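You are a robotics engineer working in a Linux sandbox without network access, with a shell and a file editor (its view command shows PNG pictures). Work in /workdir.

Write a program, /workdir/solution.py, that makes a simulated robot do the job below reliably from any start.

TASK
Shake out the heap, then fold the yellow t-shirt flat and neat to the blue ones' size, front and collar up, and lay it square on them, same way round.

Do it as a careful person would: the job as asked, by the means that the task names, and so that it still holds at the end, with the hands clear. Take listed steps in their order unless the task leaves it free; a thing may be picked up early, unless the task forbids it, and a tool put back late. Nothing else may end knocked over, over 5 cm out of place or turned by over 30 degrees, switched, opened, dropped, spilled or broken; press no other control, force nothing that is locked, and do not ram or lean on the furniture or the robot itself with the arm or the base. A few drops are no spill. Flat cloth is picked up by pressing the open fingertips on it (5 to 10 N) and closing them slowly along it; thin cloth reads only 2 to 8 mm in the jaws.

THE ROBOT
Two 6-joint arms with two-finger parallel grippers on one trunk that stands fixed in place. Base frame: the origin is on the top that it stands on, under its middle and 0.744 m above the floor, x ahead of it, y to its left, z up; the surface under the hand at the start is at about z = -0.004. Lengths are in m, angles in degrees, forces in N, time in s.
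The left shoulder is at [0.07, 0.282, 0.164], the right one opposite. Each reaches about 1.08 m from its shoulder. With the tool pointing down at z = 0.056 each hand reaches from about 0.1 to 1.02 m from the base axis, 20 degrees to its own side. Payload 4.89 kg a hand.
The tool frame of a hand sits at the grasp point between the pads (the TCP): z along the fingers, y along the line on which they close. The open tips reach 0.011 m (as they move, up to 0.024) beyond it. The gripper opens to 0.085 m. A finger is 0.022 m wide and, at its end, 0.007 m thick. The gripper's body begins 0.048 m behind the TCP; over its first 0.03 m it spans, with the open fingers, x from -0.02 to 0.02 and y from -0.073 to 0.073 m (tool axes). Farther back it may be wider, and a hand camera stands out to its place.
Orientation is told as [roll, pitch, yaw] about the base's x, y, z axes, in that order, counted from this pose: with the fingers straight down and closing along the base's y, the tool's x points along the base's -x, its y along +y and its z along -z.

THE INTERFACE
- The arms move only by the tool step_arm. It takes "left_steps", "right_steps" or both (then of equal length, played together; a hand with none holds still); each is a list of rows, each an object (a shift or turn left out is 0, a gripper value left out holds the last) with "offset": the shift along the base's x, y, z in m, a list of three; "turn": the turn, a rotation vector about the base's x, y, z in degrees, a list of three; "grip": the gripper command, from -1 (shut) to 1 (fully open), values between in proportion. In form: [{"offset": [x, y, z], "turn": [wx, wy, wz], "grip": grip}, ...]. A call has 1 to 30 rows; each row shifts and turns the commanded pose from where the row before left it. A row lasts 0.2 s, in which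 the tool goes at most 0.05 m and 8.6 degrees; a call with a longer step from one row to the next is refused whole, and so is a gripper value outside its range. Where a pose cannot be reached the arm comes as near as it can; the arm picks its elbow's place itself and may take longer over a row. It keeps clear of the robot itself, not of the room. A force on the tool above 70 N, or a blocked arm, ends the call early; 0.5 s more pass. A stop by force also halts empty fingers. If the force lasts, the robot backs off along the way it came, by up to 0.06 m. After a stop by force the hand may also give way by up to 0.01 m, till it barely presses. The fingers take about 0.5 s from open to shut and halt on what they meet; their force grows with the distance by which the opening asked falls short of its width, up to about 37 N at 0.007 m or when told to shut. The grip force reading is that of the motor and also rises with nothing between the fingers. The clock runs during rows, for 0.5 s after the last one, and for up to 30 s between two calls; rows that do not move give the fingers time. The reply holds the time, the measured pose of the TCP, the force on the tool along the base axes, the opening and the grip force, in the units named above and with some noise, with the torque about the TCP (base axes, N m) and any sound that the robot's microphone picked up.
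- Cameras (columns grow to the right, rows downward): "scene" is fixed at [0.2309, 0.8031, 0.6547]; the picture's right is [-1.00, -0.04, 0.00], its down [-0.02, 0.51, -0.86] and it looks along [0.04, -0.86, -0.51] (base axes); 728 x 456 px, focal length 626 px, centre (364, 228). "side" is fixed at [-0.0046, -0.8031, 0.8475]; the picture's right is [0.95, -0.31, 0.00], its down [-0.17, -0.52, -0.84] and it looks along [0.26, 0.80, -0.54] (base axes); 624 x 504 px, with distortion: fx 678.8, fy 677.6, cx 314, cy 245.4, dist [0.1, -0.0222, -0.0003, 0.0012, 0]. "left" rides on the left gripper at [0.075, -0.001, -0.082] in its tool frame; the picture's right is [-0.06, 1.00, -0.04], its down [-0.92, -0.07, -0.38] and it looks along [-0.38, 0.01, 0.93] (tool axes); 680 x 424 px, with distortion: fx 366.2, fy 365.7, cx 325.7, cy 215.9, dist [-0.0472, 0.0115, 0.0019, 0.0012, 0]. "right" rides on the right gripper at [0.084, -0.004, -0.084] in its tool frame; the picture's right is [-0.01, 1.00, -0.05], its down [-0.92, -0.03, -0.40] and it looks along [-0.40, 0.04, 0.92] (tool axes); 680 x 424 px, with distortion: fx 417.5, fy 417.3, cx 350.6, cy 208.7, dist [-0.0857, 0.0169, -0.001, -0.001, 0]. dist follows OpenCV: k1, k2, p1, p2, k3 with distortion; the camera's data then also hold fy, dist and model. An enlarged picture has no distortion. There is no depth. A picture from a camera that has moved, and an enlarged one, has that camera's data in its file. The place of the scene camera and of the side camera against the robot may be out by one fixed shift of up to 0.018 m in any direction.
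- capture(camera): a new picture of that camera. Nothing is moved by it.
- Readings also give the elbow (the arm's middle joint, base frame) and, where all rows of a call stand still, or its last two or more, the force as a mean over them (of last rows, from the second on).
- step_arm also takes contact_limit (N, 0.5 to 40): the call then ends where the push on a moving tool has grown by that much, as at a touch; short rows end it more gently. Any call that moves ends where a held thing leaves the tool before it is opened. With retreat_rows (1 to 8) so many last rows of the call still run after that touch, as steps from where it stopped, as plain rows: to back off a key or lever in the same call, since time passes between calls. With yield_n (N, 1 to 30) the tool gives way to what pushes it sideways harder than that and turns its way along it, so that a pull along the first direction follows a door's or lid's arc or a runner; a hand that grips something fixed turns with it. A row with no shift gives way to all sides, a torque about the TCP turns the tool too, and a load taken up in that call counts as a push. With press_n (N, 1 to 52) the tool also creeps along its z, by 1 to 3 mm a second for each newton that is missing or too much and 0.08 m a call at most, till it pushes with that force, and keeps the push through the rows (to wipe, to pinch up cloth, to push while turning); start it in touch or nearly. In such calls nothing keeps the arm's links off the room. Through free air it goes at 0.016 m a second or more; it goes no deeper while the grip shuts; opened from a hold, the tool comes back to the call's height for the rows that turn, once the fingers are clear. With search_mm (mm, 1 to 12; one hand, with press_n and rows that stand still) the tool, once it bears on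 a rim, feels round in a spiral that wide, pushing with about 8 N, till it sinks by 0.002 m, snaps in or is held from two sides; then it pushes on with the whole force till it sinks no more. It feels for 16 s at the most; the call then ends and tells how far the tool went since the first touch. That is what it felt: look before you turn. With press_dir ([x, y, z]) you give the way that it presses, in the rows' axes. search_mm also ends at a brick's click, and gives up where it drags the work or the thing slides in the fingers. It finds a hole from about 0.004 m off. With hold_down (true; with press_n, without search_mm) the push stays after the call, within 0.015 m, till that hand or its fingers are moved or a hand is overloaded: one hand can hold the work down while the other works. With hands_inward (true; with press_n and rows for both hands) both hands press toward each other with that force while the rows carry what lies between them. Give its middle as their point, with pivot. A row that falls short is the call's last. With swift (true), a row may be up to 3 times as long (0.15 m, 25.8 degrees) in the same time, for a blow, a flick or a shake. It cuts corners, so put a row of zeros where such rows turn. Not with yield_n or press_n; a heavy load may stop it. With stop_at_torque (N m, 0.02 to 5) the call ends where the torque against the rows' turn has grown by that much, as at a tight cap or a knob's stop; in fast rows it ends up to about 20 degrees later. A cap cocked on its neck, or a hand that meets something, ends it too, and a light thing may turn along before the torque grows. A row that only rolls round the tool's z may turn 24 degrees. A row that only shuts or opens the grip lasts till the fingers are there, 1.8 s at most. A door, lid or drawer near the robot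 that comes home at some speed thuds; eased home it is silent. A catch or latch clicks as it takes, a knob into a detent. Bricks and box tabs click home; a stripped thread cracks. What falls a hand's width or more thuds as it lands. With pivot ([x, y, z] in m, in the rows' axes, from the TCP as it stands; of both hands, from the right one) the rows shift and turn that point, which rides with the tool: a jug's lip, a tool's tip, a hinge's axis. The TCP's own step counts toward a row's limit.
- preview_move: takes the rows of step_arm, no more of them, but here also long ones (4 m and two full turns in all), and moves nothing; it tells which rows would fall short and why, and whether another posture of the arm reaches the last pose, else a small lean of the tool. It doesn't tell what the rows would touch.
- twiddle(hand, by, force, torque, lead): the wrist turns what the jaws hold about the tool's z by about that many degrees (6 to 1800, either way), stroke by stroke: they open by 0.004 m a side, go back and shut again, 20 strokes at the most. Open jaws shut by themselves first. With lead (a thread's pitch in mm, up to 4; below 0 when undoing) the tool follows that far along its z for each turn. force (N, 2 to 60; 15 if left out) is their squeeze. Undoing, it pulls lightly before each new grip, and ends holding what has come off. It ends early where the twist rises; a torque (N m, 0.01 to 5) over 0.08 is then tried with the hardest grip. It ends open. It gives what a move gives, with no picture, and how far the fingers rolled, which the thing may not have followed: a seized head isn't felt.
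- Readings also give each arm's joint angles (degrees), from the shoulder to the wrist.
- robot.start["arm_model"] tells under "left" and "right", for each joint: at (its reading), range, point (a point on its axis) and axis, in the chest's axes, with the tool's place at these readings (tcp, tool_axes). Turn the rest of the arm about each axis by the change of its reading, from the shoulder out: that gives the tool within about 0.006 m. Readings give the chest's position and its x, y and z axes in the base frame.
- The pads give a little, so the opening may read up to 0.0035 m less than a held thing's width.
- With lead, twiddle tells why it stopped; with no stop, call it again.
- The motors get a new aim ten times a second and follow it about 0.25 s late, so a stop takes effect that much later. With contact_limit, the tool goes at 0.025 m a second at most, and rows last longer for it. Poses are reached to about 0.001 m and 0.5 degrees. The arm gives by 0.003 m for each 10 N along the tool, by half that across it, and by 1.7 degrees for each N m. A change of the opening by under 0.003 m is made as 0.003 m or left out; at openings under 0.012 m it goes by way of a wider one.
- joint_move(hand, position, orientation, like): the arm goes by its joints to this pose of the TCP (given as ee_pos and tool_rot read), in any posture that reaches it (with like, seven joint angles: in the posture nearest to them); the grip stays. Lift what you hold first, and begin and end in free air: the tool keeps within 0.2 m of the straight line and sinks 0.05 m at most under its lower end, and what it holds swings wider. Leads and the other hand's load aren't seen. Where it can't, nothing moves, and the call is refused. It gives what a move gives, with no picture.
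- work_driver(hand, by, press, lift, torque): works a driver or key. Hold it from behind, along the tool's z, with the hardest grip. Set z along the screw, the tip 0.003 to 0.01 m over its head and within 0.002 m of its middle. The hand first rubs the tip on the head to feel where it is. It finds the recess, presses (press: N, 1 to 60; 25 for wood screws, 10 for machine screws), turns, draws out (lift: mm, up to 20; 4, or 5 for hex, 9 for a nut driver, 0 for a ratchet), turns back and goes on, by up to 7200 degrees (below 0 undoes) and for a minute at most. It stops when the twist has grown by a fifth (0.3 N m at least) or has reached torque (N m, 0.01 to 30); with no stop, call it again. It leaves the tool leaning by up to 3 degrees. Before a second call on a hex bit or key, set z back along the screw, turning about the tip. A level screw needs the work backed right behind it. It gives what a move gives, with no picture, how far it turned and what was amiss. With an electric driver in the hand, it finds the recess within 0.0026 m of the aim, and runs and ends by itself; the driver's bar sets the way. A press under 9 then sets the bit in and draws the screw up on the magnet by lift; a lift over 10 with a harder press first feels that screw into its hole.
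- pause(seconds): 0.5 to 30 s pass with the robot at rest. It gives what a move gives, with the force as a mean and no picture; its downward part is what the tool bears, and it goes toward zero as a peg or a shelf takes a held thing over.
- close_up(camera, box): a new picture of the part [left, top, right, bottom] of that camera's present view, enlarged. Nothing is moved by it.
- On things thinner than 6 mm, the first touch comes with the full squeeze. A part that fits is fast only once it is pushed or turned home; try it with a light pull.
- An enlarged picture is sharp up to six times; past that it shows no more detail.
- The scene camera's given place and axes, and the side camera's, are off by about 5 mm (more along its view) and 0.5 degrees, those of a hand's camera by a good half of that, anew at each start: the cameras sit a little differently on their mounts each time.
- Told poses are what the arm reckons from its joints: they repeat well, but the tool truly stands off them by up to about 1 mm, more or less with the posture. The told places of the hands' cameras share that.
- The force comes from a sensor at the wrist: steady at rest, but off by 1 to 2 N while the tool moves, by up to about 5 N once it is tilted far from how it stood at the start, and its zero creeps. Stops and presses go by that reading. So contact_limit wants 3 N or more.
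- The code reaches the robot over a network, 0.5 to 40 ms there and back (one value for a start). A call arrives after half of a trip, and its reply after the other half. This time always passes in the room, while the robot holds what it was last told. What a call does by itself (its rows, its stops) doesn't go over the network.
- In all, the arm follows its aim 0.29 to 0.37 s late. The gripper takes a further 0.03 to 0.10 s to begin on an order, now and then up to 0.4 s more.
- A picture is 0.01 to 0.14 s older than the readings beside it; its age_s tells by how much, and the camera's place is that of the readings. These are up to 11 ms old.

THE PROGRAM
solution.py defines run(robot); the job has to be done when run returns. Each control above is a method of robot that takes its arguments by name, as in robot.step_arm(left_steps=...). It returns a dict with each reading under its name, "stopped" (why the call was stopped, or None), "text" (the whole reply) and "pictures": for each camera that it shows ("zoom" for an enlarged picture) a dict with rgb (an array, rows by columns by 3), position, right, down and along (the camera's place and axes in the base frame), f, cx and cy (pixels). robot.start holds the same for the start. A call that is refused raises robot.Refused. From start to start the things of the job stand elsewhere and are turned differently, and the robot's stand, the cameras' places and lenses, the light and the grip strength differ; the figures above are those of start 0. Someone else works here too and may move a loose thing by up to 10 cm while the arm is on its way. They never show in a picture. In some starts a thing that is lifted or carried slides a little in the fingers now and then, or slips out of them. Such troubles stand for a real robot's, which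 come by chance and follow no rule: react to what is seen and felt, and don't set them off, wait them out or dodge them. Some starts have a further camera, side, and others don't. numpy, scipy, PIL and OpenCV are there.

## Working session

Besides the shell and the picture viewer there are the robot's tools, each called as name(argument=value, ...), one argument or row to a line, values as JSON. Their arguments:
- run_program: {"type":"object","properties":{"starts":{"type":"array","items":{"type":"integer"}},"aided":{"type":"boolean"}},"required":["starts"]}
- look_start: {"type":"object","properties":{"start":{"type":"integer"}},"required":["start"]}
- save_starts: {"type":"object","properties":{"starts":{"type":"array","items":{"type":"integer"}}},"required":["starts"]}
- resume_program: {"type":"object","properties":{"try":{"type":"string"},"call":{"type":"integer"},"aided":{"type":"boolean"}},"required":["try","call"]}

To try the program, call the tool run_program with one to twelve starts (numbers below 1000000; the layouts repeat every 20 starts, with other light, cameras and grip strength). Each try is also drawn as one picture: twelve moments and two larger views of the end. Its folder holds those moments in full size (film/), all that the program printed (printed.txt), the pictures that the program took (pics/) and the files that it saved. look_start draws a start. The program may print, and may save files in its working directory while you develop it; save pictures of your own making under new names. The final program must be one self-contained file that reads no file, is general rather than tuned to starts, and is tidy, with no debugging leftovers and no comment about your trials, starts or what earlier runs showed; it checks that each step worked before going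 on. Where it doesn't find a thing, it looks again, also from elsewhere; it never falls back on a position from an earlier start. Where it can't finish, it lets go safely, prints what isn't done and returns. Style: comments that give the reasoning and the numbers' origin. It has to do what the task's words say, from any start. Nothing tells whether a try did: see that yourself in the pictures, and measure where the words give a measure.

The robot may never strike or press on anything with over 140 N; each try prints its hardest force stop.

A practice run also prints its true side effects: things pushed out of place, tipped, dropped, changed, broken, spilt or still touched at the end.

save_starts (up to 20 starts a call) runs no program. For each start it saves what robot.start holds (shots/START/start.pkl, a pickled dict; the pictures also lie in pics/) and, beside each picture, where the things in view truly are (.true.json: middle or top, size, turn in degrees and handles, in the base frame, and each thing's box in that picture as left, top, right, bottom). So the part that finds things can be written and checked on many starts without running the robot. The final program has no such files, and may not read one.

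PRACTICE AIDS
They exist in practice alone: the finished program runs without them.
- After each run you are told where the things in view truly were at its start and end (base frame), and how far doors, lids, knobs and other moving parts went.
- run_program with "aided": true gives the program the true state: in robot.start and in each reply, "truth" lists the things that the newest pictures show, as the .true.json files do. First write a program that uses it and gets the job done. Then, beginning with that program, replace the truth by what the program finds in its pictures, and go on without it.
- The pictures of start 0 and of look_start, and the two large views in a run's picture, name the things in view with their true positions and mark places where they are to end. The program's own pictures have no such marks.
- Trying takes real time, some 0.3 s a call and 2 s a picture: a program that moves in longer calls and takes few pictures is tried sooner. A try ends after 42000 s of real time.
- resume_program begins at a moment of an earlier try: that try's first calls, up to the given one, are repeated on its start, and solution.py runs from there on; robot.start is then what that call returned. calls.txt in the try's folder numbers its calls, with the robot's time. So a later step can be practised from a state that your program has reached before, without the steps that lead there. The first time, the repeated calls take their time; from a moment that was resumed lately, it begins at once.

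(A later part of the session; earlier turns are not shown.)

```bash
cd /workdir && cat src/50_motion.py src/55_plan.py src/57_look.py src/60_hands.py src/65_tracks.py
```

```text
# ---------------------------------------------------------------------------- moving
# Both hands' poses go together as a "stance", an array of 2 by 6, left first.
PLAIN_ROW = (0.048, 8.3)  # m and degrees a row, just inside step_arm's limits
TRAVEL_ROW = (0.1, 20.0)  # in swift calls
CARRY_ROW = (0.085, 16.0)
LAY_ROW = (0.06, 12.0)
FOLD_ROW = (0.042, 12.0)


def grip_for(opening):
    return float(np.clip(2 * opening / FULL_OPEN - 1, -1, 1))


def blend(stances, row=PLAIN_ROW):
    """The stances after each row on the straight ways from one given stance to the next."""
    out = []
    for a, b in zip(stances[:-1], stances[1:]):
        change = np.asarray(b) - a
        rows = max(np.linalg.norm(change[..., :3], axis=-1).max() / row[0],
                   np.linalg.norm(change[..., 3:], axis=-1).max() * 1.15 / row[1])
        count = max(1, math.ceil(rows - 1e-6))
        out += [a + change * k / count for k in range(1, count + 1)]
    return np.array(out)


def by_hand(stances):
    return {hand: np.asarray(stances)[..., i, :] for i, hand in enumerate(HANDS)}


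class Arms:
    """Drives both arms and keeps track of the stance that they were told to take."""

    def __init__(self, robot):
        self.robot, self.reading = robot, robot.start
        self.stance = self.measured()

    def measured(self):
        stance = []
        for hand in HANDS:
            turned = Rotation.from_euler("xyz", self.reading[hand + "_tool_rot"], degrees=True)
            wrist = turned.apply(UP)
            lean = unit(wrist[:2]) * math.degrees(math.acos(min(1.0, wrist[2])))
            upright = Rotation.from_rotvec([lean[1], -lean[0], 0], degrees=True) * turned
            joints = self.reading[hand + "_joint angles"]
            yaw = SIDE[hand] * (joints[-1] - joints[0])  # roughly; this tells which full turn is meant
            yaw += wrap(upright.as_rotvec(degrees=True)[2] - yaw)
            stance.append([*self.reading[hand + "_ee_pos"], yaw, *lean])
        return np.array(stance)

    def force(self, hand):
        return np.array(self.reading[hand + "_ft_force"], float)

    def opening(self, hand):
        return self.reading[hand + "_opening"]

    def rows(self, stances):
        rows = {}
        for hand, path in by_hand([self.stance, *stances]).items():
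            axes = tool_axes(path)
            turns = Rotation.from_matrix(axes[1:] @ axes[:-1].transpose(0, 2, 1)).as_rotvec(degrees=True)
            rows[hand + "_steps"] = [{"offset": offset.tolist(), "turn": turn.tolist()}
                                     for offset, turn in zip(np.diff(path[:, :3], axis=0), turns)]
        return rows

    def play(self, stances, openings=None, hands=HANDS, retries=2, **options):
        """One row for each stance. Raises Failed if the arms are stopped or keep falling short."""
        for first in range(0, len(stances), 30):
            part = np.array(stances[first:first + 30])
            rows = self.rows(part)
            for hand, opening in (openings or {}).items():
                for row, width in zip(rows[hand + "_steps"], np.atleast_1d(opening)[first:]):
                    row["grip"] = grip_for(width)
            self.reading = self.robot.step_arm(**{h + "_steps": rows[h + "_steps"] for h in hands}, **options)
            stopped, short = self.reading["stopped"], "out of reach" in self.reading["text"]
            self.stance = self.measured() if stopped or short else part[-1]
            if short and retries and not stopped:
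                # In a long row one hand may run up on the place that the other is just leaving.
                reached = first + np.abs((part - self.stance) * [1, 1, 1, 0.005, 0.005, 0.005]).sum((1, 2)).argmin()
                rest = blend([self.stance, *stances[min(reached + 1, len(stances) - 1):]], (0.02, 5.0))
                self.play(rest, {h: np.ravel(o)[-1] for h, o in (openings or {}).items()}, hands, retries - 1, **options)
            elif short or (stopped and "contact_limit" not in options):
                raise Failed(stopped or "a pose was out of reach")
            if stopped or short:
                return


def find_route(room, start, goal, floor):
    """Stances that lead from start to goal clear of everything. A hand that changes its place
    crosses over with its TCP at the height floor or above, if it has room to rise."""
    travels = np.abs(goal - start)[:, [0, 1, 3]].max(1) > 0.005
    needed = min(0.004, room.clearance(by_hand([start, goal])).min() - 0.002)

    def free(a, b):
        return room.is_free([a, b], needed)

    def raised(stance):
        high = np.array(stance)
        high[travels, 2] = np.maximum(high[travels, 2], floor)
        return high

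    # Two trees of ways grow at random from both ends until a straight move joins them.
    trees = [[[raised(end) if free(end, raised(end)) else end]] for end in (start, goal)]
    random = np.random.default_rng(0)
    way = [trees[0][0][0], trees[1][0][0]]
    way = way if free(*way) else None
    for attempt in range(1500):
        if way:
            break
        tree, other_tree = trees[attempt % 2], trees[1 - attempt % 2]
        branch = tree[random.integers(len(tree)) * (random.random() < 0.7)]
        shift = (other_tree[0][0] - branch[-1]) * random.choice([0, 0, 0.3, 0.6, 1], (2, 1))
        shift += random.normal(size=(2, 6)) * [0.1, 0.1, 0.1, 20, 6, 6] * min(1, attempt / 60) * random.random((2, 1))
        stance = branch[-1] + shift
        stance[:, 2] = np.maximum(stance[:, 2], floor)
        if free(branch[-1], stance):
            tree.append(branch + [stance])
            nearest = sorted(other_tree, key=lambda other: len(blend([stance, other[-1]])))[:2]
            way = next((tree[-1] + other[::-1] for other in [other_tree[0], *nearest] if free(stance, other[-1])), None)
            way = way and way[::-1 if attempt % 2 else 1]
    if not way:
        raise Failed("the arms have no free way to their next place")
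    route, i = [start, way[0]], 0
    while i < len(way) - 1:
        i = next(j for j in range(len(way) - 1, i, -1) if j == i + 1 or free(way[i], way[j]))
        route.append(way[i])
    return [start] + [b for a, b in zip(route, route[1:] + [goal]) if np.abs(b - a).max() > 1e-6]


# ---------------------------------------------------------------------------- planning a move with cloth
# A "track" lists the poses of one pair of fingertips during a move: open on the cloth, shut,
# along the way, where they let go, and where they have stroked the cloth flat. The planner picks the hand for each track, which way
# round it grips, and the lean at each step that is nearest to the track's and keeps the arms
# clear. It adds a pose drawn back from the cloth at both ends.
LEANS = np.vstack([size * direction(np.arange(count) * 360 / count)  # sideways, and toward the outer finger
                   for size, count in ((0, 1), (10, 8), (20, 12), (33, 16), (46, 16), (60, 16))])
LEAN_CHANGES = ((LEANS[:, None] - LEANS) ** 2).sum(-1) / 40 ** 2
# Both fingertips have to be near the table to pinch, so the hand may hardly lean along its jaws:
# least of all inward, which lifts the outer finger over the lowest layers of cloth.
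PINCH_COSTS = np.where((LEANS[:, 1] > -11) & (LEANS[:, 1] < 18) & (np.abs(LEANS[:, 0]) < 47),
                       np.maximum(LEANS[:, 1] / 12, -LEANS[:, 1] / 4) ** 2, np.inf)
MARGIN = 0.006  # kept at a track's poses, so that the ways between them are clear too
SHUT_REACH = tip_reach(0.0)
RELEASE = 0.022  # the opening that frees the cloth without disturbing it
Plan = collections.namedtuple("Plan", "cost hands stances")
Step = collections.namedtuple("Step", "costs poses balls")  # each by lean


def from_tips(tips, openings=0.0):
    """TCP poses that bring the fingertips, with their lowest corner, to these poses."""
    poses = np.array(tips, float)
    axes = tool_axes(poses)
    poses[..., :3] -= SHUT_REACH * axes[..., 2]
    poses[..., 2] += 0.011 * np.abs(axes[..., 2, 0]) + (0.007 + openings / 2) * np.abs(axes[..., 2, 1])
    return poses


def steps_of(room, hand, track, turn, pinches):
    """The Steps of a track with the grip turned so far, or None if one of them can't be taken."""
    openings = np.zeros(len(track) + 1 + pinches)
    openings[:2] = 2 * np.linalg.norm(track[1, :2] - track[0, :2]) * pinches
    openings[-2:] = RELEASE
    track = np.vstack([track[:int(pinches)], track, track[-1:]])
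    tips = np.tile(track, (len(LEANS), 1, 1))
    tips[..., 3] += turn
    sideways = direction(track[:, 3])
    tips[..., 4:] = LEANS[:, None, :1] * sideways + LEANS[:, None, 1:] * perp(sideways)
    misses = ((tips[..., 4:] - track[:, 4:]) ** 2).sum(-1) / 30 ** 2
    poses = from_tips(tips, openings)
    for end in (0, -1) if pinches else (-1,):
        poses[:, end, :3] += 0.02 * UP - 0.03 * tool_axes(poses[:, end])[..., 2]
    balls, gaps = room.arm_clearance(hand, poses.reshape(-1, 6))
    balls, costs = balls.reshape(*misses.shape, -1, 3), np.where(gaps.reshape(misses.shape) >= MARGIN, misses, np.inf)
    costs[:, 0] += PINCH_COSTS if pinches else 0
    # The lean stays the same from coming down to shutting, and from letting go to drawing back.
    parts = np.split(np.arange(len(track)), range(3 if pinches else 1, len(track) - 2))
    steps = [Step(costs[:, part].sum(1), poses[:, part], balls[:, part]) for part in parts]
    return steps if all(np.isfinite(step.costs.min()) for step in steps) else None


def pair_up(room, left_steps, right_steps, limit):
    """Cheap leans that keep the arms apart, found step by step: (cost, stances), or None."""
    total, stances, before = 0.0, [], None
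    for left, right in zip(left_steps, right_steps):
        costs = left.costs[:, None] + right.costs
        changes = LEAN_CHANGES[before[0]][:, None] + LEAN_CHANGES[before[1]] if before else 0.0
        order = np.argsort(np.where(total + costs < limit, costs + changes, np.inf), axis=None)
        order = order[:(total + costs < limit).sum()]

        def apart():
            for batch in np.split(order, [1, 40, 250, 800]):
                i, j = np.unravel_index(batch, costs.shape)
                clear = arms_gap(left.balls[i], right.balls[j]).min(1) >= MARGIN
                yield from list(zip(i[clear], j[clear]))[:16:2]

        for before in apart():
            part = np.stack([left.poses[before[0]], right.poses[before[1]]], 1)
            if not stances or room.is_free([stances[-1], part[0]]):
                break
        else:
            return None
        total += costs[before]
        stances += list(part)
    return total, np.array(stances)


def resting_poses(room, hand, now):
    """Where an idle hand may wait, the nearest first."""
    poses = np.array([pose(BASE[hand][:2] + radius * direction(a), z, a) for radius in (0.3, 0.4, 0.5)
                      for a in range(-90, 91, 20) for z in (0.25, 0.4, 0.55)])
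    poses = np.vstack([poses, now]) if now[2] > 0.15 else poses
    poses = poses[room.arm_clearance(hand, poses)[1] >= MARGIN]
    return poses[np.argsort(np.linalg.norm(poses[:, :3] - now[:3], axis=1))]


def with_idle_hand(room, hand, poses, stance, gap=0.08):
    """Stances for one hand's poses, with the other hand waiting well out of the way; or None."""
    idle = OTHER[hand]
    way = blend([poses[0], *poses], (0.05, 15.0))
    balls = arm_balls(hand, way)[0]
    for rest in resting_poses(room, idle, by_hand(stance)[idle]):
        rest_balls = arm_balls(idle, rest)[0]
        over_cloth = np.linalg.norm(rest_balls[0, FRONT, None, :2] - way[:, :2], axis=-1).min() < 0.2
        if not over_cloth and arms_gap(balls, rest_balls).min() >= MARGIN and \
                ball_gap(balls, BALL_RADII, rest_balls[:, FRONT], BALL_RADII[FRONT] + gap).min() >= 0:
            return np.array([[p if h == hand else rest for h in HANDS] for p in poses])
    return None


def plan_tracks(room, tracks, stance, holders=None, limit=np.inf):
    """The cheapest Plan under the limit, or None. With holders, these hands grip the cloth already."""
    best, tracks = None, np.array(tracks)
    fingers = np.vstack([2 * tracks[:, 0] - tracks[:, 1], tracks[:, 1]])
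    if not holders and ((sample(room.space, fingers[:, :2]) < 0.012) & (fingers[:, 2] < room.table_z + 0.02)).any():
        return None  # a finger would come down on the pile or on the robot's feet
    for hands in [holders] if holders else itertools.permutations(HANDS, len(tracks)):
        ways = {}
        for hand, track in zip(hands, tracks):
            if holders:
                turns = [180.0 * round((by_hand(stance)[hand][3] - track[0, 3]) / 180)]
            else:
                middle = 180.0 * math.floor((heading(track[0, :2] - BASE[hand][:2]) - track[:, 3].mean()) / 180)
                turns = [middle, middle + 180] if all(ways.values()) else []
            ways[hand] = list(filter(None, (steps_of(room, hand, track, turn, not holders) for turn in turns)))
        for chosen in itertools.product(*(ways[hand] for hand in HANDS if hand in ways)):
            cost = sum(step.costs.min() for steps in chosen for step in steps)
            if cost >= limit:
                continue
            if len(chosen) == 2:
                cost, stances = pair_up(room, *chosen, limit) or (np.inf, None)
            else:
                poses = np.vstack([step.poses[step.costs.argmin()] for step in chosen[0]])
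                stances = with_idle_hand(room, hands[0], poses, stance)
            if stances is not None and (len(chosen) == 2 or room.is_free(stances)):
                best, limit = Plan(cost, tuple(hands), stances), cost
    return best



# ---------------------------------------------------------------------------- where to look from

class HandCamera:
    """Foresees a hand camera's view from one of its pictures and the hand's pose at that time."""

    def __init__(self, picture, then):
        self.picture = picture
        self.place = (picture["position"] - then[:3]) @ tool_axes(then)
        self.axes = {name: picture[name] @ tool_axes(then) for name in ("right", "down", "along")}

    def at(self, tool):
        axes = tool_axes(tool)
        return dict(self.picture, position=tool[:3] + axes @ self.place,
                    **{name: axes @ axis for name, axis in self.axes.items()})

    def aimed(self, eyes, target, yaws):
        """The hand's poses that put the camera at these places. The fingers cover the picture's
        lower corners, so the target goes a little above its middle."""
        middle = unit(self.axes["along"] - 0.1 * self.axes["down"])
        poses = np.zeros((len(eyes), 6))
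        poses[:, 3] = yaws
        for _ in range(6):
            poses[:, 4:] -= perp(np.degrees(np.cross(tool_axes(poses) @ middle, unit(target - eyes))))
        poses[:, :3] = eyes - tool_axes(poses) @ self.place
        return poses


def plan_look(room, cameras, stance, area):
    """The hand and the stance that show the most of a polygon on the table, from nearly above."""
    rim = rim_points(area)[0]
    points = np.c_[rim, np.zeros(len(rim))]
    target = (points.min(0) + points.max(0)) / 2
    shifts = np.arange(-0.2, 0.21, 0.1)
    choices = np.array(list(itertools.product(shifts, shifts, (0.48, 0.56, 0.64, 0.72, 0.8), range(-150, 151, 30))))
    options = []
    for hand, camera in cameras.items():
        poses = camera.aimed(target + choices[:, :3], target, choices[:, 3])
        change = poses - by_hand(stance)[hand]
        costs = (np.linalg.norm(choices[:, :2], axis=1) + 0.6 * choices[:, 2]
                 + 0.15 * np.linalg.norm(change[:, :2], axis=1) + np.abs(change[:, 3]) / 900)
        options += [(costs[i], hand, poses[i]) for i in np.flatnonzero(room.arm_clearance(hand, poses)[1] > 0.015)]
    best = (np.inf, None, None)
    for cost, hand, tool in sorted(options, key=lambda option: option[0])[:500]:
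        if cost >= best[0]:
            break
        picture = cameras[hand].at(tool)
        pixels = project(picture, points).astype(np.float32)[None]

        def total(hidden):
            return cost + 20 * (1 - cv2.remap(np.uint8(~hidden), pixels, None, cv2.INTER_NEAREST).mean())

        if total(hidden_by_fingers(picture, tool)) < best[0]:
            stances = with_idle_hand(room, hand, [tool], stance, 0.15)
            if stances is not None:
                option = (total(hidden_by_robot(picture, hand, by_hand(stances[0]))), hand, stances[0])
                best = min(best, option, key=lambda one: one[0])
    if best[1] is None:
        raise Failed("no camera can be brought over the place")
    return best[1:]

# ---------------------------------------------------------------------------- handling cloth

def backed_off(stance, hands, back, up=0.0):
    """The stance with these hands drawn back along their fingers, and raised."""
    stance = np.array(stance)
    for i in map(HANDS.index, hands):
        stance[i, :3] += up * UP - back * tool_axes(stance[i])[:, 2]
    return stance


class Hands(Arms):
    """The moves that all steps are made of."""

    room = None

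    def travel(self, goal, floor=0.16, openings=None):
        route = find_route(self.room, self.stance, goal, self.room.table_z + floor)
        # Swift rows cut corners, so each corner is given twice, which makes a row of rest.
        self.play(blend([route[0], *np.repeat(route[1:-1], 2, 0), route[-1]], TRAVEL_ROW), openings, swift=True)

    def follow(self, stances, row=PLAIN_ROW, openings=None):
        swift = {"swift": True} if row[0] > PLAIN_ROW[0] or row[1] > PLAIN_ROW[1] else {}
        self.play(blend([self.stance, *stances], row), openings, **swift)

    def holds_cloth(self, hand):
        return 0.0005 < self.opening(hand) < 0.018

    def pinch(self, plan, floor=0.11):
        """The inner finger holds the cloth still while the outer one sweeps its rim up. For that
        the hand moves inward by half of what the fingers close."""
        above, at, shut = plan.stances[:3]
        wide = {hand: 2 * np.linalg.norm(by_hand(shut - at)[hand][:2]) + 0.004 for hand in plan.hands}
        self.travel(above, floor, wide)
        self.follow([backed_off(at, plan.hands, 0.0, up) for up in (0.022, 0.007, 0.0)])
        # The last squeeze drives cloth under the fingertips, so the hand eases off the table for it.
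        shares, rises = np.array([0.25, 0.5, 0.75, 1.0, 1.0]), (0, 0, 0, 0.002, 0.004)
        self.play([backed_off(at + (shut - at) * share, plan.hands, 0.0, up) for share, up in zip(shares, rises)],
                  {hand: wide[hand] * (1 - shares) for hand in plan.hands})
        if not all(self.holds_cloth(hand) for hand in plan.hands):
            raise Failed("the fingers didn't catch the cloth")

    def finish(self, plan, first, row):
        """Follows the plan from this stance on, lets go, strokes the cloth flat and draws back."""
        self.follow(plan.stances[first:-2], row)
        self.follow(plan.stances[-3:], (0.025, 8.0), {hand: RELEASE for hand in plan.hands})

    def shake(self):
        """Jerks the hands down and up, so that what clings together falls apart."""
        top = self.stance
        low = backed_off(top, filter(self.holds_cloth, HANDS), 0.0, -0.07)
        if self.room.is_free([top, low]):
            self.play([low, top] * 3, swift=True)

    def pull_taut(self):
        """Moves the hands apart until the cloth pulls, and gives the width at which it hangs straight."""
        def tips():
            return self.stance[:, :3] + SHUT_REACH * tool_axes(self.stance)[..., 2]

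        apart = np.outer([1, -1], pose(unit(tips()[0] - tips()[1]), 0))
        way = self.stance + np.arange(1, 9)[:, None, None] * 0.005 * apart
        way = way[np.minimum.accumulate(self.room.clearance(by_hand(way))) > 0]
        self.play(way, contact_limit=3.0)
        return np.linalg.norm(tips()[0] - tips()[1]) - 0.015 * bool(self.reading["stopped"])

    def drop_back(self):
        """Sets down whatever is held, right where the hands are, and draws them back from it."""
        shut = [hand for hand in HANDS if self.opening(hand) < 0.02]
        for height in (0.08, 0.16, 0.3):
            low = self.stance.copy()
            low[[self.holds_cloth(hand) for hand in HANDS] & (low[:, 2] > height), 2] = height
            if self.room.is_free([self.stance, low]):
                self.follow([low])
                break
        self.play([self.stance], {hand: 2 * RELEASE for hand in shut})
        self.follow([backed_off(self.stance, [h for h, now in by_hand(self.stance).items() if now[2] < 0.1], 0.03, 0.02)])

# ---------------------------------------------------------------------------- the fingertips' tracks
# A Hold is a place on the cloth's rim, the direction out of the cloth there, and how much cloth
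# goes into the jaws.
Hold = collections.namedtuple("Hold", "rim out bite")
BITE = 0.028  # leaves over a centimetre between the pads even if the rim is misjudged by as much
FOLD_BITE = 0.036


def held_point(hold):
    return hold.rim - (hold.bite - 0.002) * hold.out


def pinch_poses(hold, table_z):
    """Open with the outer finger 2 cm off the cloth, then shut. 2 mm under the top make 5 to 10 N."""
    yaw, opening = heading(hold.out) - 90, hold.bite + 0.02
    return [pose(held_point(hold) + (opening / 2 - 0.002) * hold.out, table_z - 0.002, yaw),
            pose(held_point(hold), table_z - 0.001, yaw)]


def fold_track(hold, point, inward, table_z, thickness):
    """Carries the rim in a low arc over a fold that is to run through point, and leans the
    fingers over so that the cloth in them falls the right way."""
    radius = (point - held_point(hold)) @ inward
    foot = held_point(hold) + radius * inward
    track = pinch_poses(hold, table_z)
    landing = 1 - 0.6 * thickness / radius  # the round of the fold takes up some cloth
    for ahead, up, lean in ((-0.6, 0.55, 0), (0.1, 0.75, 15), (0.7 * landing, 0.4, 35), (landing, 0, 45)):
        track.append(pose(foot + ahead * radius * inward, table_z + thickness + up * radius, track[0][3], lean * inward))
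    return np.array(track + [track[-1] + pose(0.7 * hold.bite * inward, 0.003)])


def carrying_tracks(holds, table_z, ahead=None, stops=(), width=None):
    """Pinches at the holds, lifts them and carries them like a bar. On the way to the first stop it
    turns until the first hold is on the left of ahead; one hand alone turns its jaws that way.
    A stop gives the bar's middle, its height over the table, and how far the hands lean ahead."""
    points = np.array([held_point(hold) for hold in holds])
    start, offsets = points.mean(0), points - points.mean(0)
    way = [(start - 0.04 * np.mean([hold.out for hold in holds], 0), 0.15, 0.0, np.zeros(2))]
    if stops:
        if len(holds) == 2:
            turn = wrap(heading(perp(ahead)) - heading(offsets[0]))
        else:
            turn = wrap(heading(ahead) - heading(holds[0].out), 180)
        way += [(start + share * (stops[0][0] - start), stops[0][1], share * turn, np.zeros(2)) for share in (0.33, 0.67)]
        way += [(middle, height, turn, lean * ahead) for middle, height, lean in stops]
    return np.array([pinch_poses(hold, table_z)
                     + [pose(placed(offset, middle, direction(turn)), table_z + height, heading(hold.out) - 90 + turn, lean)
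                        for middle, height, turn, lean in way]
                     for hold, offset in zip(holds, offsets if width is None else unit(offsets) * width / 2)])


def laying_tracks(holds, hanging, end, ahead, table_z, width=None):
    """Lets the shirt hang free, then lays it down along a slope of 45 degrees that ends at end.
    The slope is 3 cm longer than the shirt, which draws out the end that touches first."""
    top, start = hanging + 0.05, end - (hanging + 0.03) * ahead
    stops = [(start, top, 0), ((start + end) / 2, top / 2, 15), (end, 0.012, 30), (end + 0.7 * BITE * ahead, 0.01, 30)]
    return carrying_tracks(holds, table_z, ahead, stops, width)


def side_fold_tracks(shirt, side, width, table_z, mask=None):
    """Folds one side in by its hem and by the outermost point of its sleeve. Without a mask, the
    shirt is taken to lie just as its outline does; that serves to foresee the move."""
    out = side * perp(shirt.down)
    rims = on_shirt(shirt, np.array([HEM - [0.02, 0], CUFF]) * [1, side])
    if mask is not None:
        rim = outline(mask)
        rims = [rim_near(mask, rims[0], out), rim_near(mask, rim[rim @ out > (rim @ out).max() - 0.012].mean(0), out)]
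    return [fold_track(Hold(rim, out, BITE), shirt.neck + width / 2 * out, -out, table_z, 0.014) for rim in rims]


def end_holds(parcel, out, bite, mask):
    """Holds 2 cm inside both corners of one end, the left one first, equally far from the middle."""
    ends = placed([[parcel.length / 2, side * (parcel.width / 2 - 0.021)] for side in (1, -1)], parcel.middle, out)
    rims = ends if mask is None else [rim_near(mask, end, out) for end in ends]
    return [Hold(rim, out, np.clip(bite + (rim - end) @ out, 0.02, 0.06)) for rim, end in zip(rims, ends)]


def half_fold_tracks(strip, table_z, mask=None):
    """Lays the hem just short of the collar, so that it is hidden behind it in the end."""
    line = strip.middle + 0.005 * strip.up
    return [fold_track(hold, line, strip.up, table_z, 0.022) for hold in end_holds(strip, -strip.up, BITE, mask)]


def stacking_tracks(parcel, pile, table_z, mask=None):
    """Lifts the folded shirt by its fold and lays it down the other way up. The collar and the hem
    hang a little down the pile's side and are drawn up over its edge as the hands swing away from
    there, which keeps the shirt taut."""
    holds, ahead = end_holds(parcel, -parcel.up, FOLD_BITE, mask)[::-1], -pile.up
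    hanging, edge = parcel.length - FOLD_BITE / 2, pile.middle - parcel.length / 2 * ahead
    stops = [(edge - 0.03 * ahead, PILE_HEIGHT + hanging + 0.035, 0)]
    for angle, short, lean in ((-3, 0.02, 0), (30, 0.02, 25), (60, 0.012, 45), (85, 0.003, 60)):
        up, forward = (hanging - short) * direction(angle)
        stops.append((edge + forward * ahead, PILE_HEIGHT + up, lean))
    stops.append((stops[-1][0] + 0.7 * FOLD_BITE * ahead, PILE_HEIGHT + 0.012, 60))
    return carrying_tracks(holds, table_z, ahead, stops)
```

```bash
cd /workdir && cat src/67_places.py src/70_eyes.py src/80_job.py
```

```text
# ---------------------------------------------------------------------------- where to lay the shirt
# The free table is hardly larger than the shirt, and both hands can work close together only in
# some directions. So the shirt is always laid where the moves that follow are possible.
Place = collections.namedtuple("Place", "cost origin along")
LINE_LENGTH = 0.49  # the shirt's diagonal, less the bite: so far it hangs down from one corner
WORK_MIDDLE = np.array([0.38, 0.05])  # both hands reach there equally well
IMPOSSIBLE = 30.0  # the cost of a move without a plan; easy ones cost under 10


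def rank_places(room, stance, footprint, moves, rounds=1):
    """Good Places for a footprint, the best first. moves(origin, along) lists the tracks of the
    moves that are to follow. They are planned for the roomiest places of each direction, and in
    further rounds for places near the best ones."""
    rim = rim_points(np.array(footprint))[0][::2]
    middle, random = rim.mean(0), np.random.default_rng(0)

    def crowding(centres, turn):
        gaps = sample(room.space, centres[..., None, :] + placed(rim - middle, 0, direction(turn))).min(-1)
        return (np.maximum(0.05 - gaps, 0) / 0.02) ** 2 + 3 * np.linalg.norm(centres - WORK_MIDDLE, axis=-1)

    def cost_of(spot, bound):
        cost, along = crowding(spot[:2], spot[2]), direction(spot[2])
        for tracks in moves(placed(-middle, spot[:2], along), along):
            plan = cost < bound and plan_tracks(room, tracks, stance, limit=min(IMPOSSIBLE, bound - cost))
            cost += plan.cost if plan else IMPOSSIBLE
        return cost

    centres = MAP_XY[::20, ::20][room.space[::20, ::20] > 0.08].astype(float)
    spots = np.array([[*centre, turn] for turn in range(0, 360, 15) for centre in centres[np.argsort(crowding(centres, turn))[:2]]])
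    costs, scatter = [], np.array([0.025, 0.025, 7.0])  # about how closely the shirt can be laid
    for _ in range(rounds):
        for spot in spots[len(costs):]:
            costs.append(cost_of(spot, min(costs, default=np.inf) + 15))
        best = np.repeat(spots[np.argsort(costs)[:10]], 3, axis=0)
        spots = np.vstack([spots, best + scatter * random.normal(size=best.shape)])
    # A place is only as good as its neighbours, since the shirt may land on any of them.
    spots, costs = spots[:len(costs)], np.minimum(costs, min(costs) + IMPOSSIBLE)
    near = np.exp(-((wrap(spots[:, None] - spots) / scatter) ** 2).sum(-1))
    means = near @ costs / near.sum(1)
    return [Place(means[i], placed(-middle, spots[i, :2], direction(spots[i, 2])), direction(spots[i, 2]))
            for i in np.argsort(means) if costs[i] < costs.min() + 15]


def line_places(room, stance, pile):
    """For the shirt drawn out from one corner, which comes to lie at the origin."""
    def moves(origin, along):
        ends = [Hold(origin + 0.02 * along, along, BITE), Hold(origin - 0.46 * along, -along, BITE)]
        return [carrying_tracks(ends, room.table_z)]

    return rank_places(room, stance, [[0.06, 0], [-0.25, 0.09], [-0.52, 0.04], [-0.52, -0.04], [-0.25, -0.09]], moves)


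def spread_places(room, stance, pile):
    """For the shirt laid down by two far corners, with the origin between them. Its hem or its
    shoulders come to lie at the other side; they are taken next."""
    def moves(origin, along):
        pairs = [[(-0.31, -0.14), (-0.31, 0.14)], [(-0.3, -0.01), (-0.13, 0.21)], [(-0.13, -0.21), (-0.3, 0.01)]]
        return [carrying_tracks([Hold(rim, perp(unit(pair[1] - pair[0])), BITE) for rim in pair], room.table_z)
                for pair in placed(pairs, origin, along)]

    half = np.array([[0, 0.21], [-0.13, 0.22], [-0.32, 0.15]])
    return rank_places(room, stance, np.vstack([half, half[::-1] * [1, -1]]), moves)


def flat_places(room, stance, pile):
    """For the flat shirt that is to be taken up once more by its hem."""
    def moves(origin, along):
        return [carrying_tracks([Hold(rim, along, BITE) for rim in placed([HEM, HEM * [1, -1]], origin, along)], room.table_z)]

    return rank_places(room, stance, OUTLINE, moves)


def folding_moves(shirt, pile, table_z, mask=None):
    """The tracks of all moves from the flat shirt to the pile, as they are to be expected."""
    strip, parcel = (Parcel(shirt.neck + size / 2 * shirt.down, -shirt.down, size, pile.width)
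                     for size in shirt.size * HEM[0] * np.array([1, 0.5]))
    return [half_fold_tracks(strip, table_z), stacking_tracks(parcel, pile, table_z),
            *(side_fold_tracks(shirt, side, pile.width, table_z, mask) for side in (1, -1))]


def folding_places(room, stance, pile):
    """For the flat shirt that is to be folded and stacked from there."""
    def moves(origin, along):
        return folding_moves(Shirt(origin, along, 1.0, None, None), pile, room.table_z)

    return rank_places(room, stance, OUTLINE, moves, 4)


# ---------------------------------------------------------------------------- looking round

def hull_of(points, extra):
    """The convex polygon round these points, wider by extra all round."""
    points = cv2.convexHull(np.float32(points)) + extra * direction(np.arange(0, 360, 45))
    return cv2.convexHull(np.float32(points).reshape(-1, 2))[:, 0].astype(float)


class Observer(Hands):
    """Finds the table, the pile and the shirt with the hands' cameras."""

    def __init__(self, robot):
        super().__init__(robot)
        self.cameras = {h: HandCamera(robot.start["pictures"][h], now) for h, now in by_hand(self.stance).items()}
        self.pile = None
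        self.shirt_area = None  # points that span the place where the shirt should lie now

    def look(self, points, height=0.004, extra=0.035):
        hand, stance = plan_look(self.room, self.cameras, self.stance, hull_of(points, extra))
        self.travel(stance, 0.12, {hand: FULL_OPEN})
        picture = self.robot.capture(camera=hand)["pictures"][hand]
        return View(picture, hand, by_hand(self.measured()), self.room.table_z + height)

    def search(self, what, find, expected, height):
        """Looks where a thing is expected, then over the whole table, until a view shows all of it."""
        areas = [[(x, y - 0.15), (x, y + 0.15), (x + 0.3, y)] for y in (0.0, -0.35, 0.35) for x in (0.03, 0.3)]
        for area in areas if expected is None else [expected] + areas:
            found = []
            while len(found) < 3:
                view = self.look(area, height, 0.035 + 0.015 * len(found))
                mask = find(view)
                if mask is None:
                    break
                area = outline(mask)
                if (sample(np.float32(grow(view.seen, -7) | grow(FEET, 20)), area) < 0.5).sum() < 8:
                    return view, mask
                found.append((view, mask))
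            if found:
                return max(found, key=lambda sight: sight[1].sum())
        raise Failed(f"{what} is nowhere to be seen")

    def shirt_in(self, view):
        table = self.room.table(0.25) & view.seen
        table &= ~grow(grow(FEET, 6) & (blur(view.colours()[..., 2], 1.0) < 0.3), 3)  # bare metal isn't warm
        blue = find_blue(view, table)
        # The print on the yellow shirt has some blue too, but no patch of it is 5 cm across.
        pile = blue & (grow(grow(blue, -12), 24) | polygon_mask(corners_of(self.pile, 0.03)))
        self.pile_moved = area_of(pile & ~polygon_mask(corners_of(self.pile, 0.04))) > 0.001
        return find_shirt(view, table & ~grow(pile, 3), self.room.grain)

    def pile_in(self, view):
        mask = filled(largest_part(find_blue(view, self.room.table(0.3) & view.seen & ~FEET)))
        return mask if area_of(mask) > 0.01 else None  # far more than the blue in the print

    def find_the_shirt(self, height=0.004):
        view, mask = self.search("the yellow shirt", self.shirt_in, self.shirt_area, height)
        self.shirt_area = outline(mask)
        if self.pile_moved:
            self.find_the_pile()
        return view, mask

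    def find_the_pile(self):
        expected = None if self.pile is None else corners_of(self.pile)
        self.pile = fit_pile(*self.search("the blue pile", self.pile_in, expected, PILE_HEIGHT))
        self.room.space = depth_inside(self.room.table() & ~FEET & ~polygon_mask(corners_of(self.pile)))

    def find_the_table(self):
        """The wall shows in the hands' first pictures. A look into the far left corner confirms it,
        and shows where the table ends on the left."""
        poses = by_hand(self.stance)
        views = [View(self.cameras[hand].picture, hand, poses, 0.0) for hand in HANDS]
        normal, distance, length = find_table_edge(views, np.arange(-50, 50, 0.5))
        if length < 0.1:  # too little of it is in sight, so only the place of the hands is known to be free
            normal, distance = direction(0.0), self.stance[:, 0].max() + 0.1
        self.room = Room(normal, distance)
        views.append(self.look(placed([[distance, 0.2], [distance, 0.6], [0.3, 0.6]], 0, normal), 0.0))
        normal, distance, length = find_table_edge(views, np.arange(-50, 50, 0.5))
        if length >= 0.1:
            self.room = Room(normal, distance)
        _, distance, length = find_table_edge(views, [heading(self.room.grain)])
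        if length >= 0.05:
            self.room.left_edge = max(self.room.left_edge, distance)

    def touch_the_table(self, shirt_mask):
        """Feels the table's height, at a bare spot near the shirt."""
        bare = MAP_XY[::10, ::10][np.minimum(self.room.space, -depth_inside(shirt_mask))[::10, ::10] > 0.09]
        for spot in bare[np.argsort(np.linalg.norm(bare - WORK_MIDDLE, axis=1))]:
            hand = "left" if spot[1] > 0 else "right"
            # The stand's height varies by 1 cm, so the tips go from 1.6 cm over its level to as far under it.
            way = [pose(spot, tip_reach(0.04) + z, heading(spot - BASE[hand][:2])) for z in (0.04, 0.016, -0.016)]
            stances = with_idle_hand(self.room, hand, way, self.stance)
            if stances is not None and self.room.is_free(stances[:2], MARGIN):
                self.travel(stances[0], 0.16, {hand: 0.04})
                self.follow(stances[1:2])
                self.play(blend(stances[1:], (0.004, 1.0)), hands=[hand], contact_limit=4.0)
                if self.reading["stopped"]:
                    self.room.table_z = by_hand(self.stance)[hand][2] - tip_reach(0.04)
                    self.follow(stances[:1])
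                    return
                self.follow(stances[:1])
        raise Failed("the table's top can't be felt")


# ---------------------------------------------------------------------------- the job

class Folder(Observer):
    """Each step looks at the shirt, moves it once, and leaves it lying on the table."""

    def __init__(self, robot):
        super().__init__(robot)
        self.ranked, self.ranked_for = {}, None

    def places(self, ranking):
        """A ranking of places takes some seconds, so it is kept while the pile stays where it is."""
        if self.ranked_for is None or np.linalg.norm(self.ranked_for - self.pile.middle) > 0.02:
            self.ranked, self.ranked_for = {}, self.pile.middle
        if ranking not in self.ranked:
            self.ranked[ranking] = ranking(self.room, self.stance, self.pile)
        return self.ranked[ranking]

    def planned(self, tracks):
        plan = plan_tracks(self.room, tracks, self.stance)
        if plan is None:
            raise Failed("the hands can't reach the shirt where it lies")
        return plan

    def best_laying(self, options, hanging, holders=None):
        """Of the options (cost, holds, end, ahead), the one that costs least with its plan."""
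        best, bound = (None, None), np.inf
        for option in sorted(options, key=lambda one: one[0])[:80]:
            if option[0] < bound - 1:
                tracks = laying_tracks(option[1], hanging, *option[2:], self.room.table_z)
                plan = plan_tracks(self.room, tracks[:, -4:] if holders else tracks, self.stance, holders, bound - option[0])
                if plan:
                    best, bound = (plan, option[1:]), option[0] + plan.cost
        return best

    def shake_and_lay(self, options, hanging, floor=0.11):
        """Takes the shirt up, shakes it and lays it down. Gives the way it was drawn, or None if
        none of the options can be reached."""
        plan, option = self.best_laying(options, hanging)
        if plan is None:
            return None
        holds, end, ahead = option
        width = np.linalg.norm(holds[0].rim - holds[-1].rim)
        self.shirt_area = np.vstack([self.shirt_area, end])
        self.pinch(plan, floor)
        self.follow(plan.stances[3:-4], CARRY_ROW)
        if len(holds) == 2:
            tracks = laying_tracks(holds, hanging, end, ahead, self.room.table_z, self.pull_taut())
            taut = plan_tracks(self.room, tracks[:, -4:], self.stance, plan.hands)
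            if taut and self.room.is_free([self.stance, taut.stances[0]]):
                plan = taut
            self.follow(plan.stances[-5:-4])
        self.shake()
        self.finish(plan, -4, LAY_ROW)
        side = 0.24 if width else 0.08
        self.shirt_area = placed([[0.02, side], [0.02, -side], [-hanging, side], [-hanging, -side]], end, ahead)
        return ahead

    def draw_out(self, mask, drawn, bite):
        """Hangs the shirt up by one tip and lays it in a line. What hung lowest, and so lies last,
        is a hem corner or a cuff; that tip is the one to take the next time."""
        tips = tips_of(mask)
        last = min((rim @ drawn for rim, _, _ in tips), default=0.0)
        options = [(place.cost + angle / 10 + 100 * (rim @ drawn - last), [Hold(rim, out, bite)], place.origin, place.along)
                   for rim, out, angle in tips for place in self.places(line_places)[:8]]
        return self.shake_and_lay(options, LINE_LENGTH, 0.16)

    def spread_by_ends(self, mask, drawn):
        """Stretches the shirt between the two ends of its line. It then hangs flat but for one fold."""
        tips = sorted(tips_of(mask), key=lambda tip: tip[0] @ drawn)
        if np.linalg.norm(tips[0][0] - tips[-1][0]) < 0.43:
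            return None
        holds = [Hold(rim, unit(out + sign * drawn), BITE) for (rim, out, _), sign in ((tips[0], -1), (tips[-1], 1))]
        options = [(place.cost - 2 * perp(place.along) @ unit(pair[0].rim - pair[1].rim), pair, place.origin, place.along)
                   for pair in (holds, holds[::-1]) for place in self.places(spread_places)]
        return self.shake_and_lay(options, 0.32)

    def lay_flat(self, view, mask, shirt, by_hem):
        """Hangs the shirt up by its hem or its shoulders and lays it on its front, if possible
        where it can be folded."""
        sign = 1 if by_hem else -1
        holds = []
        for side in (sign, -sign):  # the first is on the left, seen from the shirt's middle
            across = side * perp(shirt.down)
            if by_hem:
                point = rim_near(mask, on_shirt(shirt, (HEM - [0.035, 0]) * [1, side]), across)
                point, out = point - 0.02 * across + 0.03 * shirt.down, shirt.down
            else:
                point, out = on_shirt(shirt, SHOULDER * [1, side]), unit(0.4 * across - shirt.down)
            holds.append(Hold(rim_near(mask, point, out), out, BITE))
        if front_is_up(view, mask, shirt):
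            holds.reverse()
        held = HEM[0] * shirt.size - BITE if by_hem else SHOULDER[0] + BITE
        hanging = held + 0.01 if by_hem else HEM[0] * shirt.size - held
        final = self.places(folding_places)
        options = [(place.cost, holds, place.origin + held * place.along, sign * place.along) for place in final]
        drawn = self.shake_and_lay(options, hanging)
        if drawn is None:  # turn it as far as possible toward that place
            options = [(place.cost - 10 * face * place.along @ final[0].along, holds[::face],
                        place.origin + held * place.along, sign * place.along)
                       for place in self.places(flat_places) for face in (1, -1)]
            drawn = self.shake_and_lay(options, hanging)
        return drawn

    def ready_to_fold(self, view, mask, shirt, sleeve):
        """Whether the shirt lies flat on its front, with its sleeves this far out, and in reach."""
        body = np.abs(RIM[:, 1]) < HEM[1] + 0.001
        across = (outline(mask) - shirt.neck) @ perp(shirt.down)
        if front_is_up(view, mask, shirt) or shirt.matched[body].mean() < 0.8 or np.abs(shirt.gaps[body]).max() > 0.022 \
                or min(across.max(), -across.min()) < sleeve:
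            return False
        return all(plan_tracks(self.room, tracks, self.stance) for tracks in folding_moves(shirt, self.pile, self.room.table_z, mask))

    def shake_out(self):
        """Works the shirt from any state to lying flat on its front; gives its mask and its shape."""
        drawn, hung, flat = np.zeros(2), 0, 0  # how it was laid last, and how often in a row by one hand or flat
        for _ in range(30):
            view, mask = self.find_the_shirt()
            shirt = fit_shirt(mask)
            # A crumpled shirt covers under half of its 0.145 square metres, and its rim follows the
            # outline for less than 0.7 m, by chance.
            known = area_of(mask) > 0.075 and shirt.matched.sum() > 68
            try:
                if known and self.ready_to_fold(view, mask, shirt, 0.2 - 0.012 * flat):
                    return mask, shirt
                laid = None
                if known and flat < 6:
                    for by_hem, corner in ((True, HEM), (False, SHOULDER)):
                        if laid is None and worst_gap(shirt, corner, 0.06) < 0.03:
                            laid = self.lay_flat(view, mask, shirt, by_hem)
                flat = 0 if laid is None else flat + 1
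                if laid is None and hung >= 2:
                    laid = self.spread_by_ends(mask, drawn)
                hung = hung + 1 if laid is None else 0
                drawn = self.draw_out(mask, drawn, BITE if drawn.any() else 0.04) if laid is None else laid
                if drawn is None:
                    raise Failed("no tip of the shirt is in reach")
            except Failed as failure:
                print("Trying again:", failure)
                drawn, hung, flat = self.recover(), 1, 0
        raise Failed("the shirt doesn't come to lie flat")

    def recover(self):
        """If the shirt has slipped from one hand, the other lays it in a line. Else it is set down."""
        holders = [hand for hand in HANDS if self.holds_cloth(hand)]
        now = by_hand(self.stance)[holders[0]] if len(holders) == 1 else None
        if now is not None and now[2] > 0.08:
            hold = Hold(now[:2], direction(now[3] + 90), BITE)
            options = [(place.cost, [hold], place.origin, place.along) for place in self.places(line_places)]
            plan, option = self.best_laying(options, LINE_LENGTH, holders)
            if plan:
                self.travel(plan.stances[0], 0.4)
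                self.finish(plan, 1, LAY_ROW)
                self.shirt_area = np.array([option[1], option[1] - LINE_LENGTH * option[2]])
                return option[2]
        self.drop_back()
        return np.zeros(2)

    def fold_over(self, tracks, height):
        plan = self.planned(tracks)
        self.pinch(plan)
        self.finish(plan, 3, FOLD_ROW)
        return self.find_the_shirt(height)[1]

    def fold(self, mask, shirt):
        """Both sides go in over the back, then the hem goes up to the collar."""
        table_z, width = self.room.table_z, self.pile.width
        for side in (1, -1):
            mask = self.fold_over(side_fold_tracks(shirt, side, width, table_z, mask), 0.007)
        strip = fit_parcel(mask, -shirt.down)
        if abs(strip.width - width) > 0.025:
            raise Failed("the sides aren't folded straight")
        mask = self.fold_over(half_fold_tracks(strip, table_z, mask), 0.012)
        parcel = fit_parcel(mask, strip.up)
        if abs(parcel.length - self.pile.length) > 0.03:
            raise Failed("the shirt isn't folded in half")
        return mask, parcel

    def stack(self, mask, parcel):
        self.find_the_pile()
        plan = self.planned(stacking_tracks(parcel, self.pile, self.room.table_z, mask))
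        self.pinch(plan)
        self.follow(plan.stances[3:7], FOLD_ROW)
        self.finish(plan, 7, (0.03, 8.3))
        self.shirt_area = corners_of(self.pile)
        self.look(self.shirt_area, PILE_HEIGHT + 0.015)

    def work(self):
        self.find_the_table()
        self.find_the_pile()
        self.touch_the_table(self.find_the_shirt()[1])
        self.stack(*self.fold(*self.shake_out()))


def run(robot):
    Folder(robot).work()
```

```bash
cd /workdir && cat dev/build.sh dev/proxy.py dev/wrap.py dev/res.py dev/e11.py dev/ed.py dev/show.sh; ls dev; ls runs | tail -30
```

```text
cd /workdir && cat src/*.py dev/proxy.py dev/wrap.py "$@" > solution.py && python3 -c "import ast;ast.parse(open('/workdir/solution.py').read())"

import os, pickle, time
def start_no(): return int(os.getcwd().split('start')[-1].split('_')[0])
class Proxy:
    def __init__(s, r):
        s.r = r; s.start = r.start; s.Refused = r.Refused; s.t0 = time.time(); s.n = 0; s.f = open('log.txt', 'w'); s.last = r.start; s.tag = ''
        s.truth = {}; s.note(r.start)
        pickle.dump(r.start, open('start.pkl', 'wb'))
    def note(s, r):
        tr = r.get('truth') or []
        for t in tr:
            if 'yellow' in t['name']: s.truth['shirt'] = t
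        bl = sorted([t for t in tr if 'blue' in t['name']], key=lambda t: -t['top_z'])
        if bl: s.truth['pile'] = bl[0]
    def log(s, *a): print(f'[{time.time()-s.t0:5.0f} {s.last["time_s"]:6.1f} #{s.n}]', *a, flush=True, file=s.f)
    def step_arm(s, **kw):
        r = s.last = s.r.step_arm(**kw); s.n += 1
        n = len(kw.get('left_steps') or kw.get('right_steps'))
        extra = [l for l in r['text'].split('\n') if not l.startswith(('time_s', 'left_', 'right_', 'chest', 'left joints', 'right joints'))]
        s.log(f'  {n}r', *[f'{k}={v}' for k, v in kw.items() if 'steps' not in k], *[f"{h[0]}:{r[h+'_ee_pos']} F{r[h+'_ft_force']} o{r[h+'_opening']*1000:.1f}".replace(', ', ',') for h in HANDS], *extra)
        return r
    def preview_move(s, **kw):
        s.n += 1; return s.r.preview_move(**kw)
    def pause(s, **kw):
        s.n += 1; s.last = s.r.pause(**kw); return s.last
    def capture(s, camera):
        r = s.r.capture(camera=camera); s.n += 1; s.note(r)
        with open(f'cap_{s.n:03d}_{camera}_{s.tag}.pkl', 'wb') as f: pickle.dump({'pic': r['pictures'][camera], 'truth': r.get('truth'), 'last': {k: v for k, v in s.last.items() if k != 'pictures'}}, f)
        t = s.truth.get('shirt')
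        s.log('  cap', camera, s.tag, *([t['own_corners'], t['neck'], t['lies_open'], t['top_z']] if t and r.get('truth') else []))
        return r
    def snap(s, tag, *cams):
        old, s.tag = s.tag, tag
        for c in cams or ('scene', 'side'):
            if c in s.start['pictures'] or c in HANDS or not s.start['pictures']: s.capture(c)
        s.tag = old
    def close_up(s, camera, box):
        r = s.r.close_up(camera=camera, box=box); s.n += 1
        with open(f'cap_{s.n:03d}_{camera}_zoom{s.tag}.pkl', 'wb') as f: pickle.dump({'pic': r['pictures']['zoom'], 'truth': r.get('truth'), 'last': {k: v for k, v in s.last.items() if k != 'pictures'}}, f)
        s.log('  zoom', camera, box, r['pictures']['zoom']['rgb'].shape)
        return r

# ---- development wrapper: logs and keeps what the program saw
import traceback
_run = run
def _short(x):
    if isinstance(x, np.ndarray): return np.round(x, 3).tolist() if x.size < 13 else f'<{x.shape}>'
    if isinstance(x, (float, np.floating)): return round(float(x), 3)
    if isinstance(x, (tuple, list)): return [_short(y) for y in x] if len(x) < 8 else f'<{len(x)}>'
    return x if isinstance(x, (int, str, bool, type(None), np.bool_)) else type(x).__name__
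def run(robot):
    robot = Proxy(robot); G = globals(); state = {}
    def traced(owner, name, tag=False):
        f = G[name] if owner is None else getattr(owner, name)
        def g(*a, **k):
            t = time.process_time()
            if tag: robot.tag = name; robot.log('>>', name, *[_short(x) for x in a[1:] if not isinstance(x, View) and not (isinstance(x, np.ndarray) and x.size > 12)])
            r = f(*a, **k); robot.log('==', name, _short(r), f'cpu {time.process_time() - t:.1f}'); return r
        G.__setitem__(name, g) if owner is None else setattr(owner, name, g)
    for n in TRACE_F: traced(None, n)
    for n in TRACE_M: traced(Folder, n)
    for n in TRACE_T: traced(Folder, n, True)
    old = Folder.search
    def search(self, what, *a):
        v, m = old(self, what, *a); state['self'] = self
        with open(f'seen_{robot.n:03d}_{what.split()[1]}_{robot.tag}.pkl', 'wb') as f:
            pickle.dump(dict(pic=v.picture, hand=v.hand, poses=v.poses, height=self.room.table_z + a[-1], mask=np.packbits(m), truth=dict(robot.truth), stance=self.stance, pile=self.pile and tuple(self.pile),
                             room=(self.room.wall_normal, self.room.wall_distance, self.room.left_edge, self.room.table_z)), f)
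        if robot.last['time_s'] - robot.start['time_s'] > SIM_LIMIT or os.path.exists('/workdir/STOP'): raise KeyboardInterrupt
        return v, m
    Folder.search = search
    for n, cams in SNAPS.items():
        def mk(f, n=n, cams=cams):
            def g(self, *a, **k):
                try: return f(self, *a, **k)
                finally: robot.snap(n, *cams)
            return g
        setattr(Folder, n, mk(getattr(Folder, n)))
    try: G.get('dev_run', _run)(robot)
    except KeyboardInterrupt: robot.log('TIME LIMIT')
    except Exception: robot.log('EXC', traceback.format_exc())
    robot.log('END')
TRACE_F = ['fit_pile']
TRACE_M = ['best_laying', 'pull_taut', 'ready_to_fold', 'planned']
TRACE_T = ['draw_out', 'spread_by_ends', 'lay_flat', 'recover', 'fold_over', 'stack']
SNAPS = {'shake': ('scene',)}
SIM_LIMIT = 420

import glob
def setup(robot, tr, call):
    f = [f for f in sorted(glob.glob(f'/workdir/runs/{tr}/seen_*yellow*')) if int(f.split('seen_')[1][:3]) <= call][-1]; d = pickle.load(open(f, 'rb'))
    robot.last = robot.pause(seconds=0.5); robot.start = dict(robot.last, pictures={h: robot.capture(h)['pictures'][h] for h in HANDS})
    robot.start['pictures'].update({c: 1 for c in ('scene', 'side') if c in pickle.load(open(f'/workdir/runs/{tr}/start.pkl', 'rb')).get('pictures', {})})
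    b = Folder(robot); b.room = Room(*d['room'][:2]); b.room.left_edge, b.room.table_z = d['room'][2:]; b.pile = Parcel(*d['pile'])
    b.room.space = depth_inside(b.room.table() & ~FEET & ~polygon_mask(corners_of(b.pile)))
    b.shirt_area = outline(np.unpackbits(d['mask'])[:MAP_XY[..., 0].size].reshape(MAP_XY.shape[:2]) > 0)
    return b
def oblique(b, robot, xy, z, tag, n=2):
    """low views of a place, for judging the thickness"""
    done = []
    for a in (0, 90, 180, 270, 45, 135, 225, 315):
        for hand in HANDS[::-1]:
            if a in done or len(done) >= n: continue
            t = np.array([*xy, z]); d = direction(heading(b.pile.up) + a)
            p = b.cameras[hand].aimed(np.array([t + [*(0.24 * d), 0.17]]), t, [wrap(heading(-d))])
            if b.room.arm_clearance(hand, p)[1][0] < 0.015: continue
            st = with_idle_hand(b.room, hand, p, b.stance, 0.15)
            if st is None: continue
            b.travel(st[0], 0.16, {hand: FULL_OPEN}); robot.snap(tag, hand); done.append(a)
def do_stack(b, robot, mask, parcel):
    tr = stacking_tracks(parcel, b.pile, b.room.table_z, mask); ah = -b.pile.up
    for i, l in zip(range(-4, 0), (15, 10, -10, -10)): tr[:, i, 4:] = l * ah
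    plan = b.planned(tr); robot.log(np.round(plan.stances[-5:], 3).reshape(-1, 12).tolist())
    b.pinch(plan)
    b.follow(plan.stances[3:7], FOLD_ROW)
    b.follow(plan.stances[7:-2], (0.03, 8.3)); robot.snap('over', 'left', 'right')
    a, c = plan.stances[-3:-1]; sh = np.array([0.3, 0.65, 1.0])
    b.play([a + (c - a) * s for s in sh], {h: 0.012 + 0.05 * sh for h in HANDS}); robot.snap('open', 'left', 'right')
    b.follow(plan.stances[-1:]); robot.tag = 'end'
    v = b.look(corners_of(b.pile), PILE_HEIGHT + 0.015); oblique(b, robot, b.pile.middle, 0.04, 'obl')
def dev_run(robot):
    b = setup(robot, '014_start78', 91)
    v, mask = b.find_the_shirt(0.012); parcel = fit_parcel(mask, direction(-100)); robot.log(parcel, b.pile)
    do_stack(b, robot, mask, parcel)
def sub(path, old, new, count=1):
    s=open(path).read(); assert old in s, (path, old); open(path,'w').write(s.replace(old,new,count))
def between(path, first, last, new):
    s=open(path).read(); a=s.index(first); b=s.index(last,a+1) if last else len(s); open(path,'w').write(s[:a]+new+s[b:])
cd /workdir; R=$(ls -d runs/* | tail -n 1); date; cut -c1-${W:-200} $R/log.txt | grep -v ' cap \|r swift\|r l:'
python3 dev/seen.py ${1:-4} 0.3 1.6 $R/seen_*yellow*; cp my/m.png my/m1.png
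F=$(ls $R/cap_* | grep "${2:-zzz}"); if [ -n "$F" ]; then python3 dev/caps.py 4 480 $F; python3 -c "
import cv2,numpy as np
a,b=cv2.imread('my/m1.png'),cv2.imread('my/m.png'); w=max(a.shape[1],b.shape[1]); cv2.imwrite('my/m.png',np.vstack([np.pad(x,((0,0),(0,w-x.shape[1]),(0,0))) for x in (a,b)]))"; fi
base0.py
base1.py
build.sh
caps.py
e1.py
e10.py
e11.py
e12.py
e13.py
e2.py
e3.py
e4.py
e5.py
e6.py
e7.py
e8.py
e9.py
ed.py
fake.py
fit.py
foldlines.py
layouts.pkl
layouts.py
lg.sh
lib.py
lib_tail.py
maps.py
mont.py
old44.py
pinches.py
proxy.py
r45.py
replay.py
res.py
seen.py
seg.py
show.sh
t1.py
t10.py
t11.py
t12.py
t13.py
t14.py
t15.py
t16.py
t17.py
t18.py
t19.py
t2.py
t20.py
t21.py
t22.py
t3.py
t4.py
t5.py
t6.py
t7.py
t8.py
t9.py
vis0.py
wrap.py
014_start61
014_start64
014_start65
014_start66
014_start68
014_start73
014_start74
014_start75
014_start77
014_start78
014_start79
015_start0
015_start10
015_start11
015_start12
015_start13
015_start15
015_start17
015_start2
015_start5
015_start6
015_start7
015_start9
016_start78
017_start78
018_start78
019_start78
020_start78
021_start78
022_start78
```

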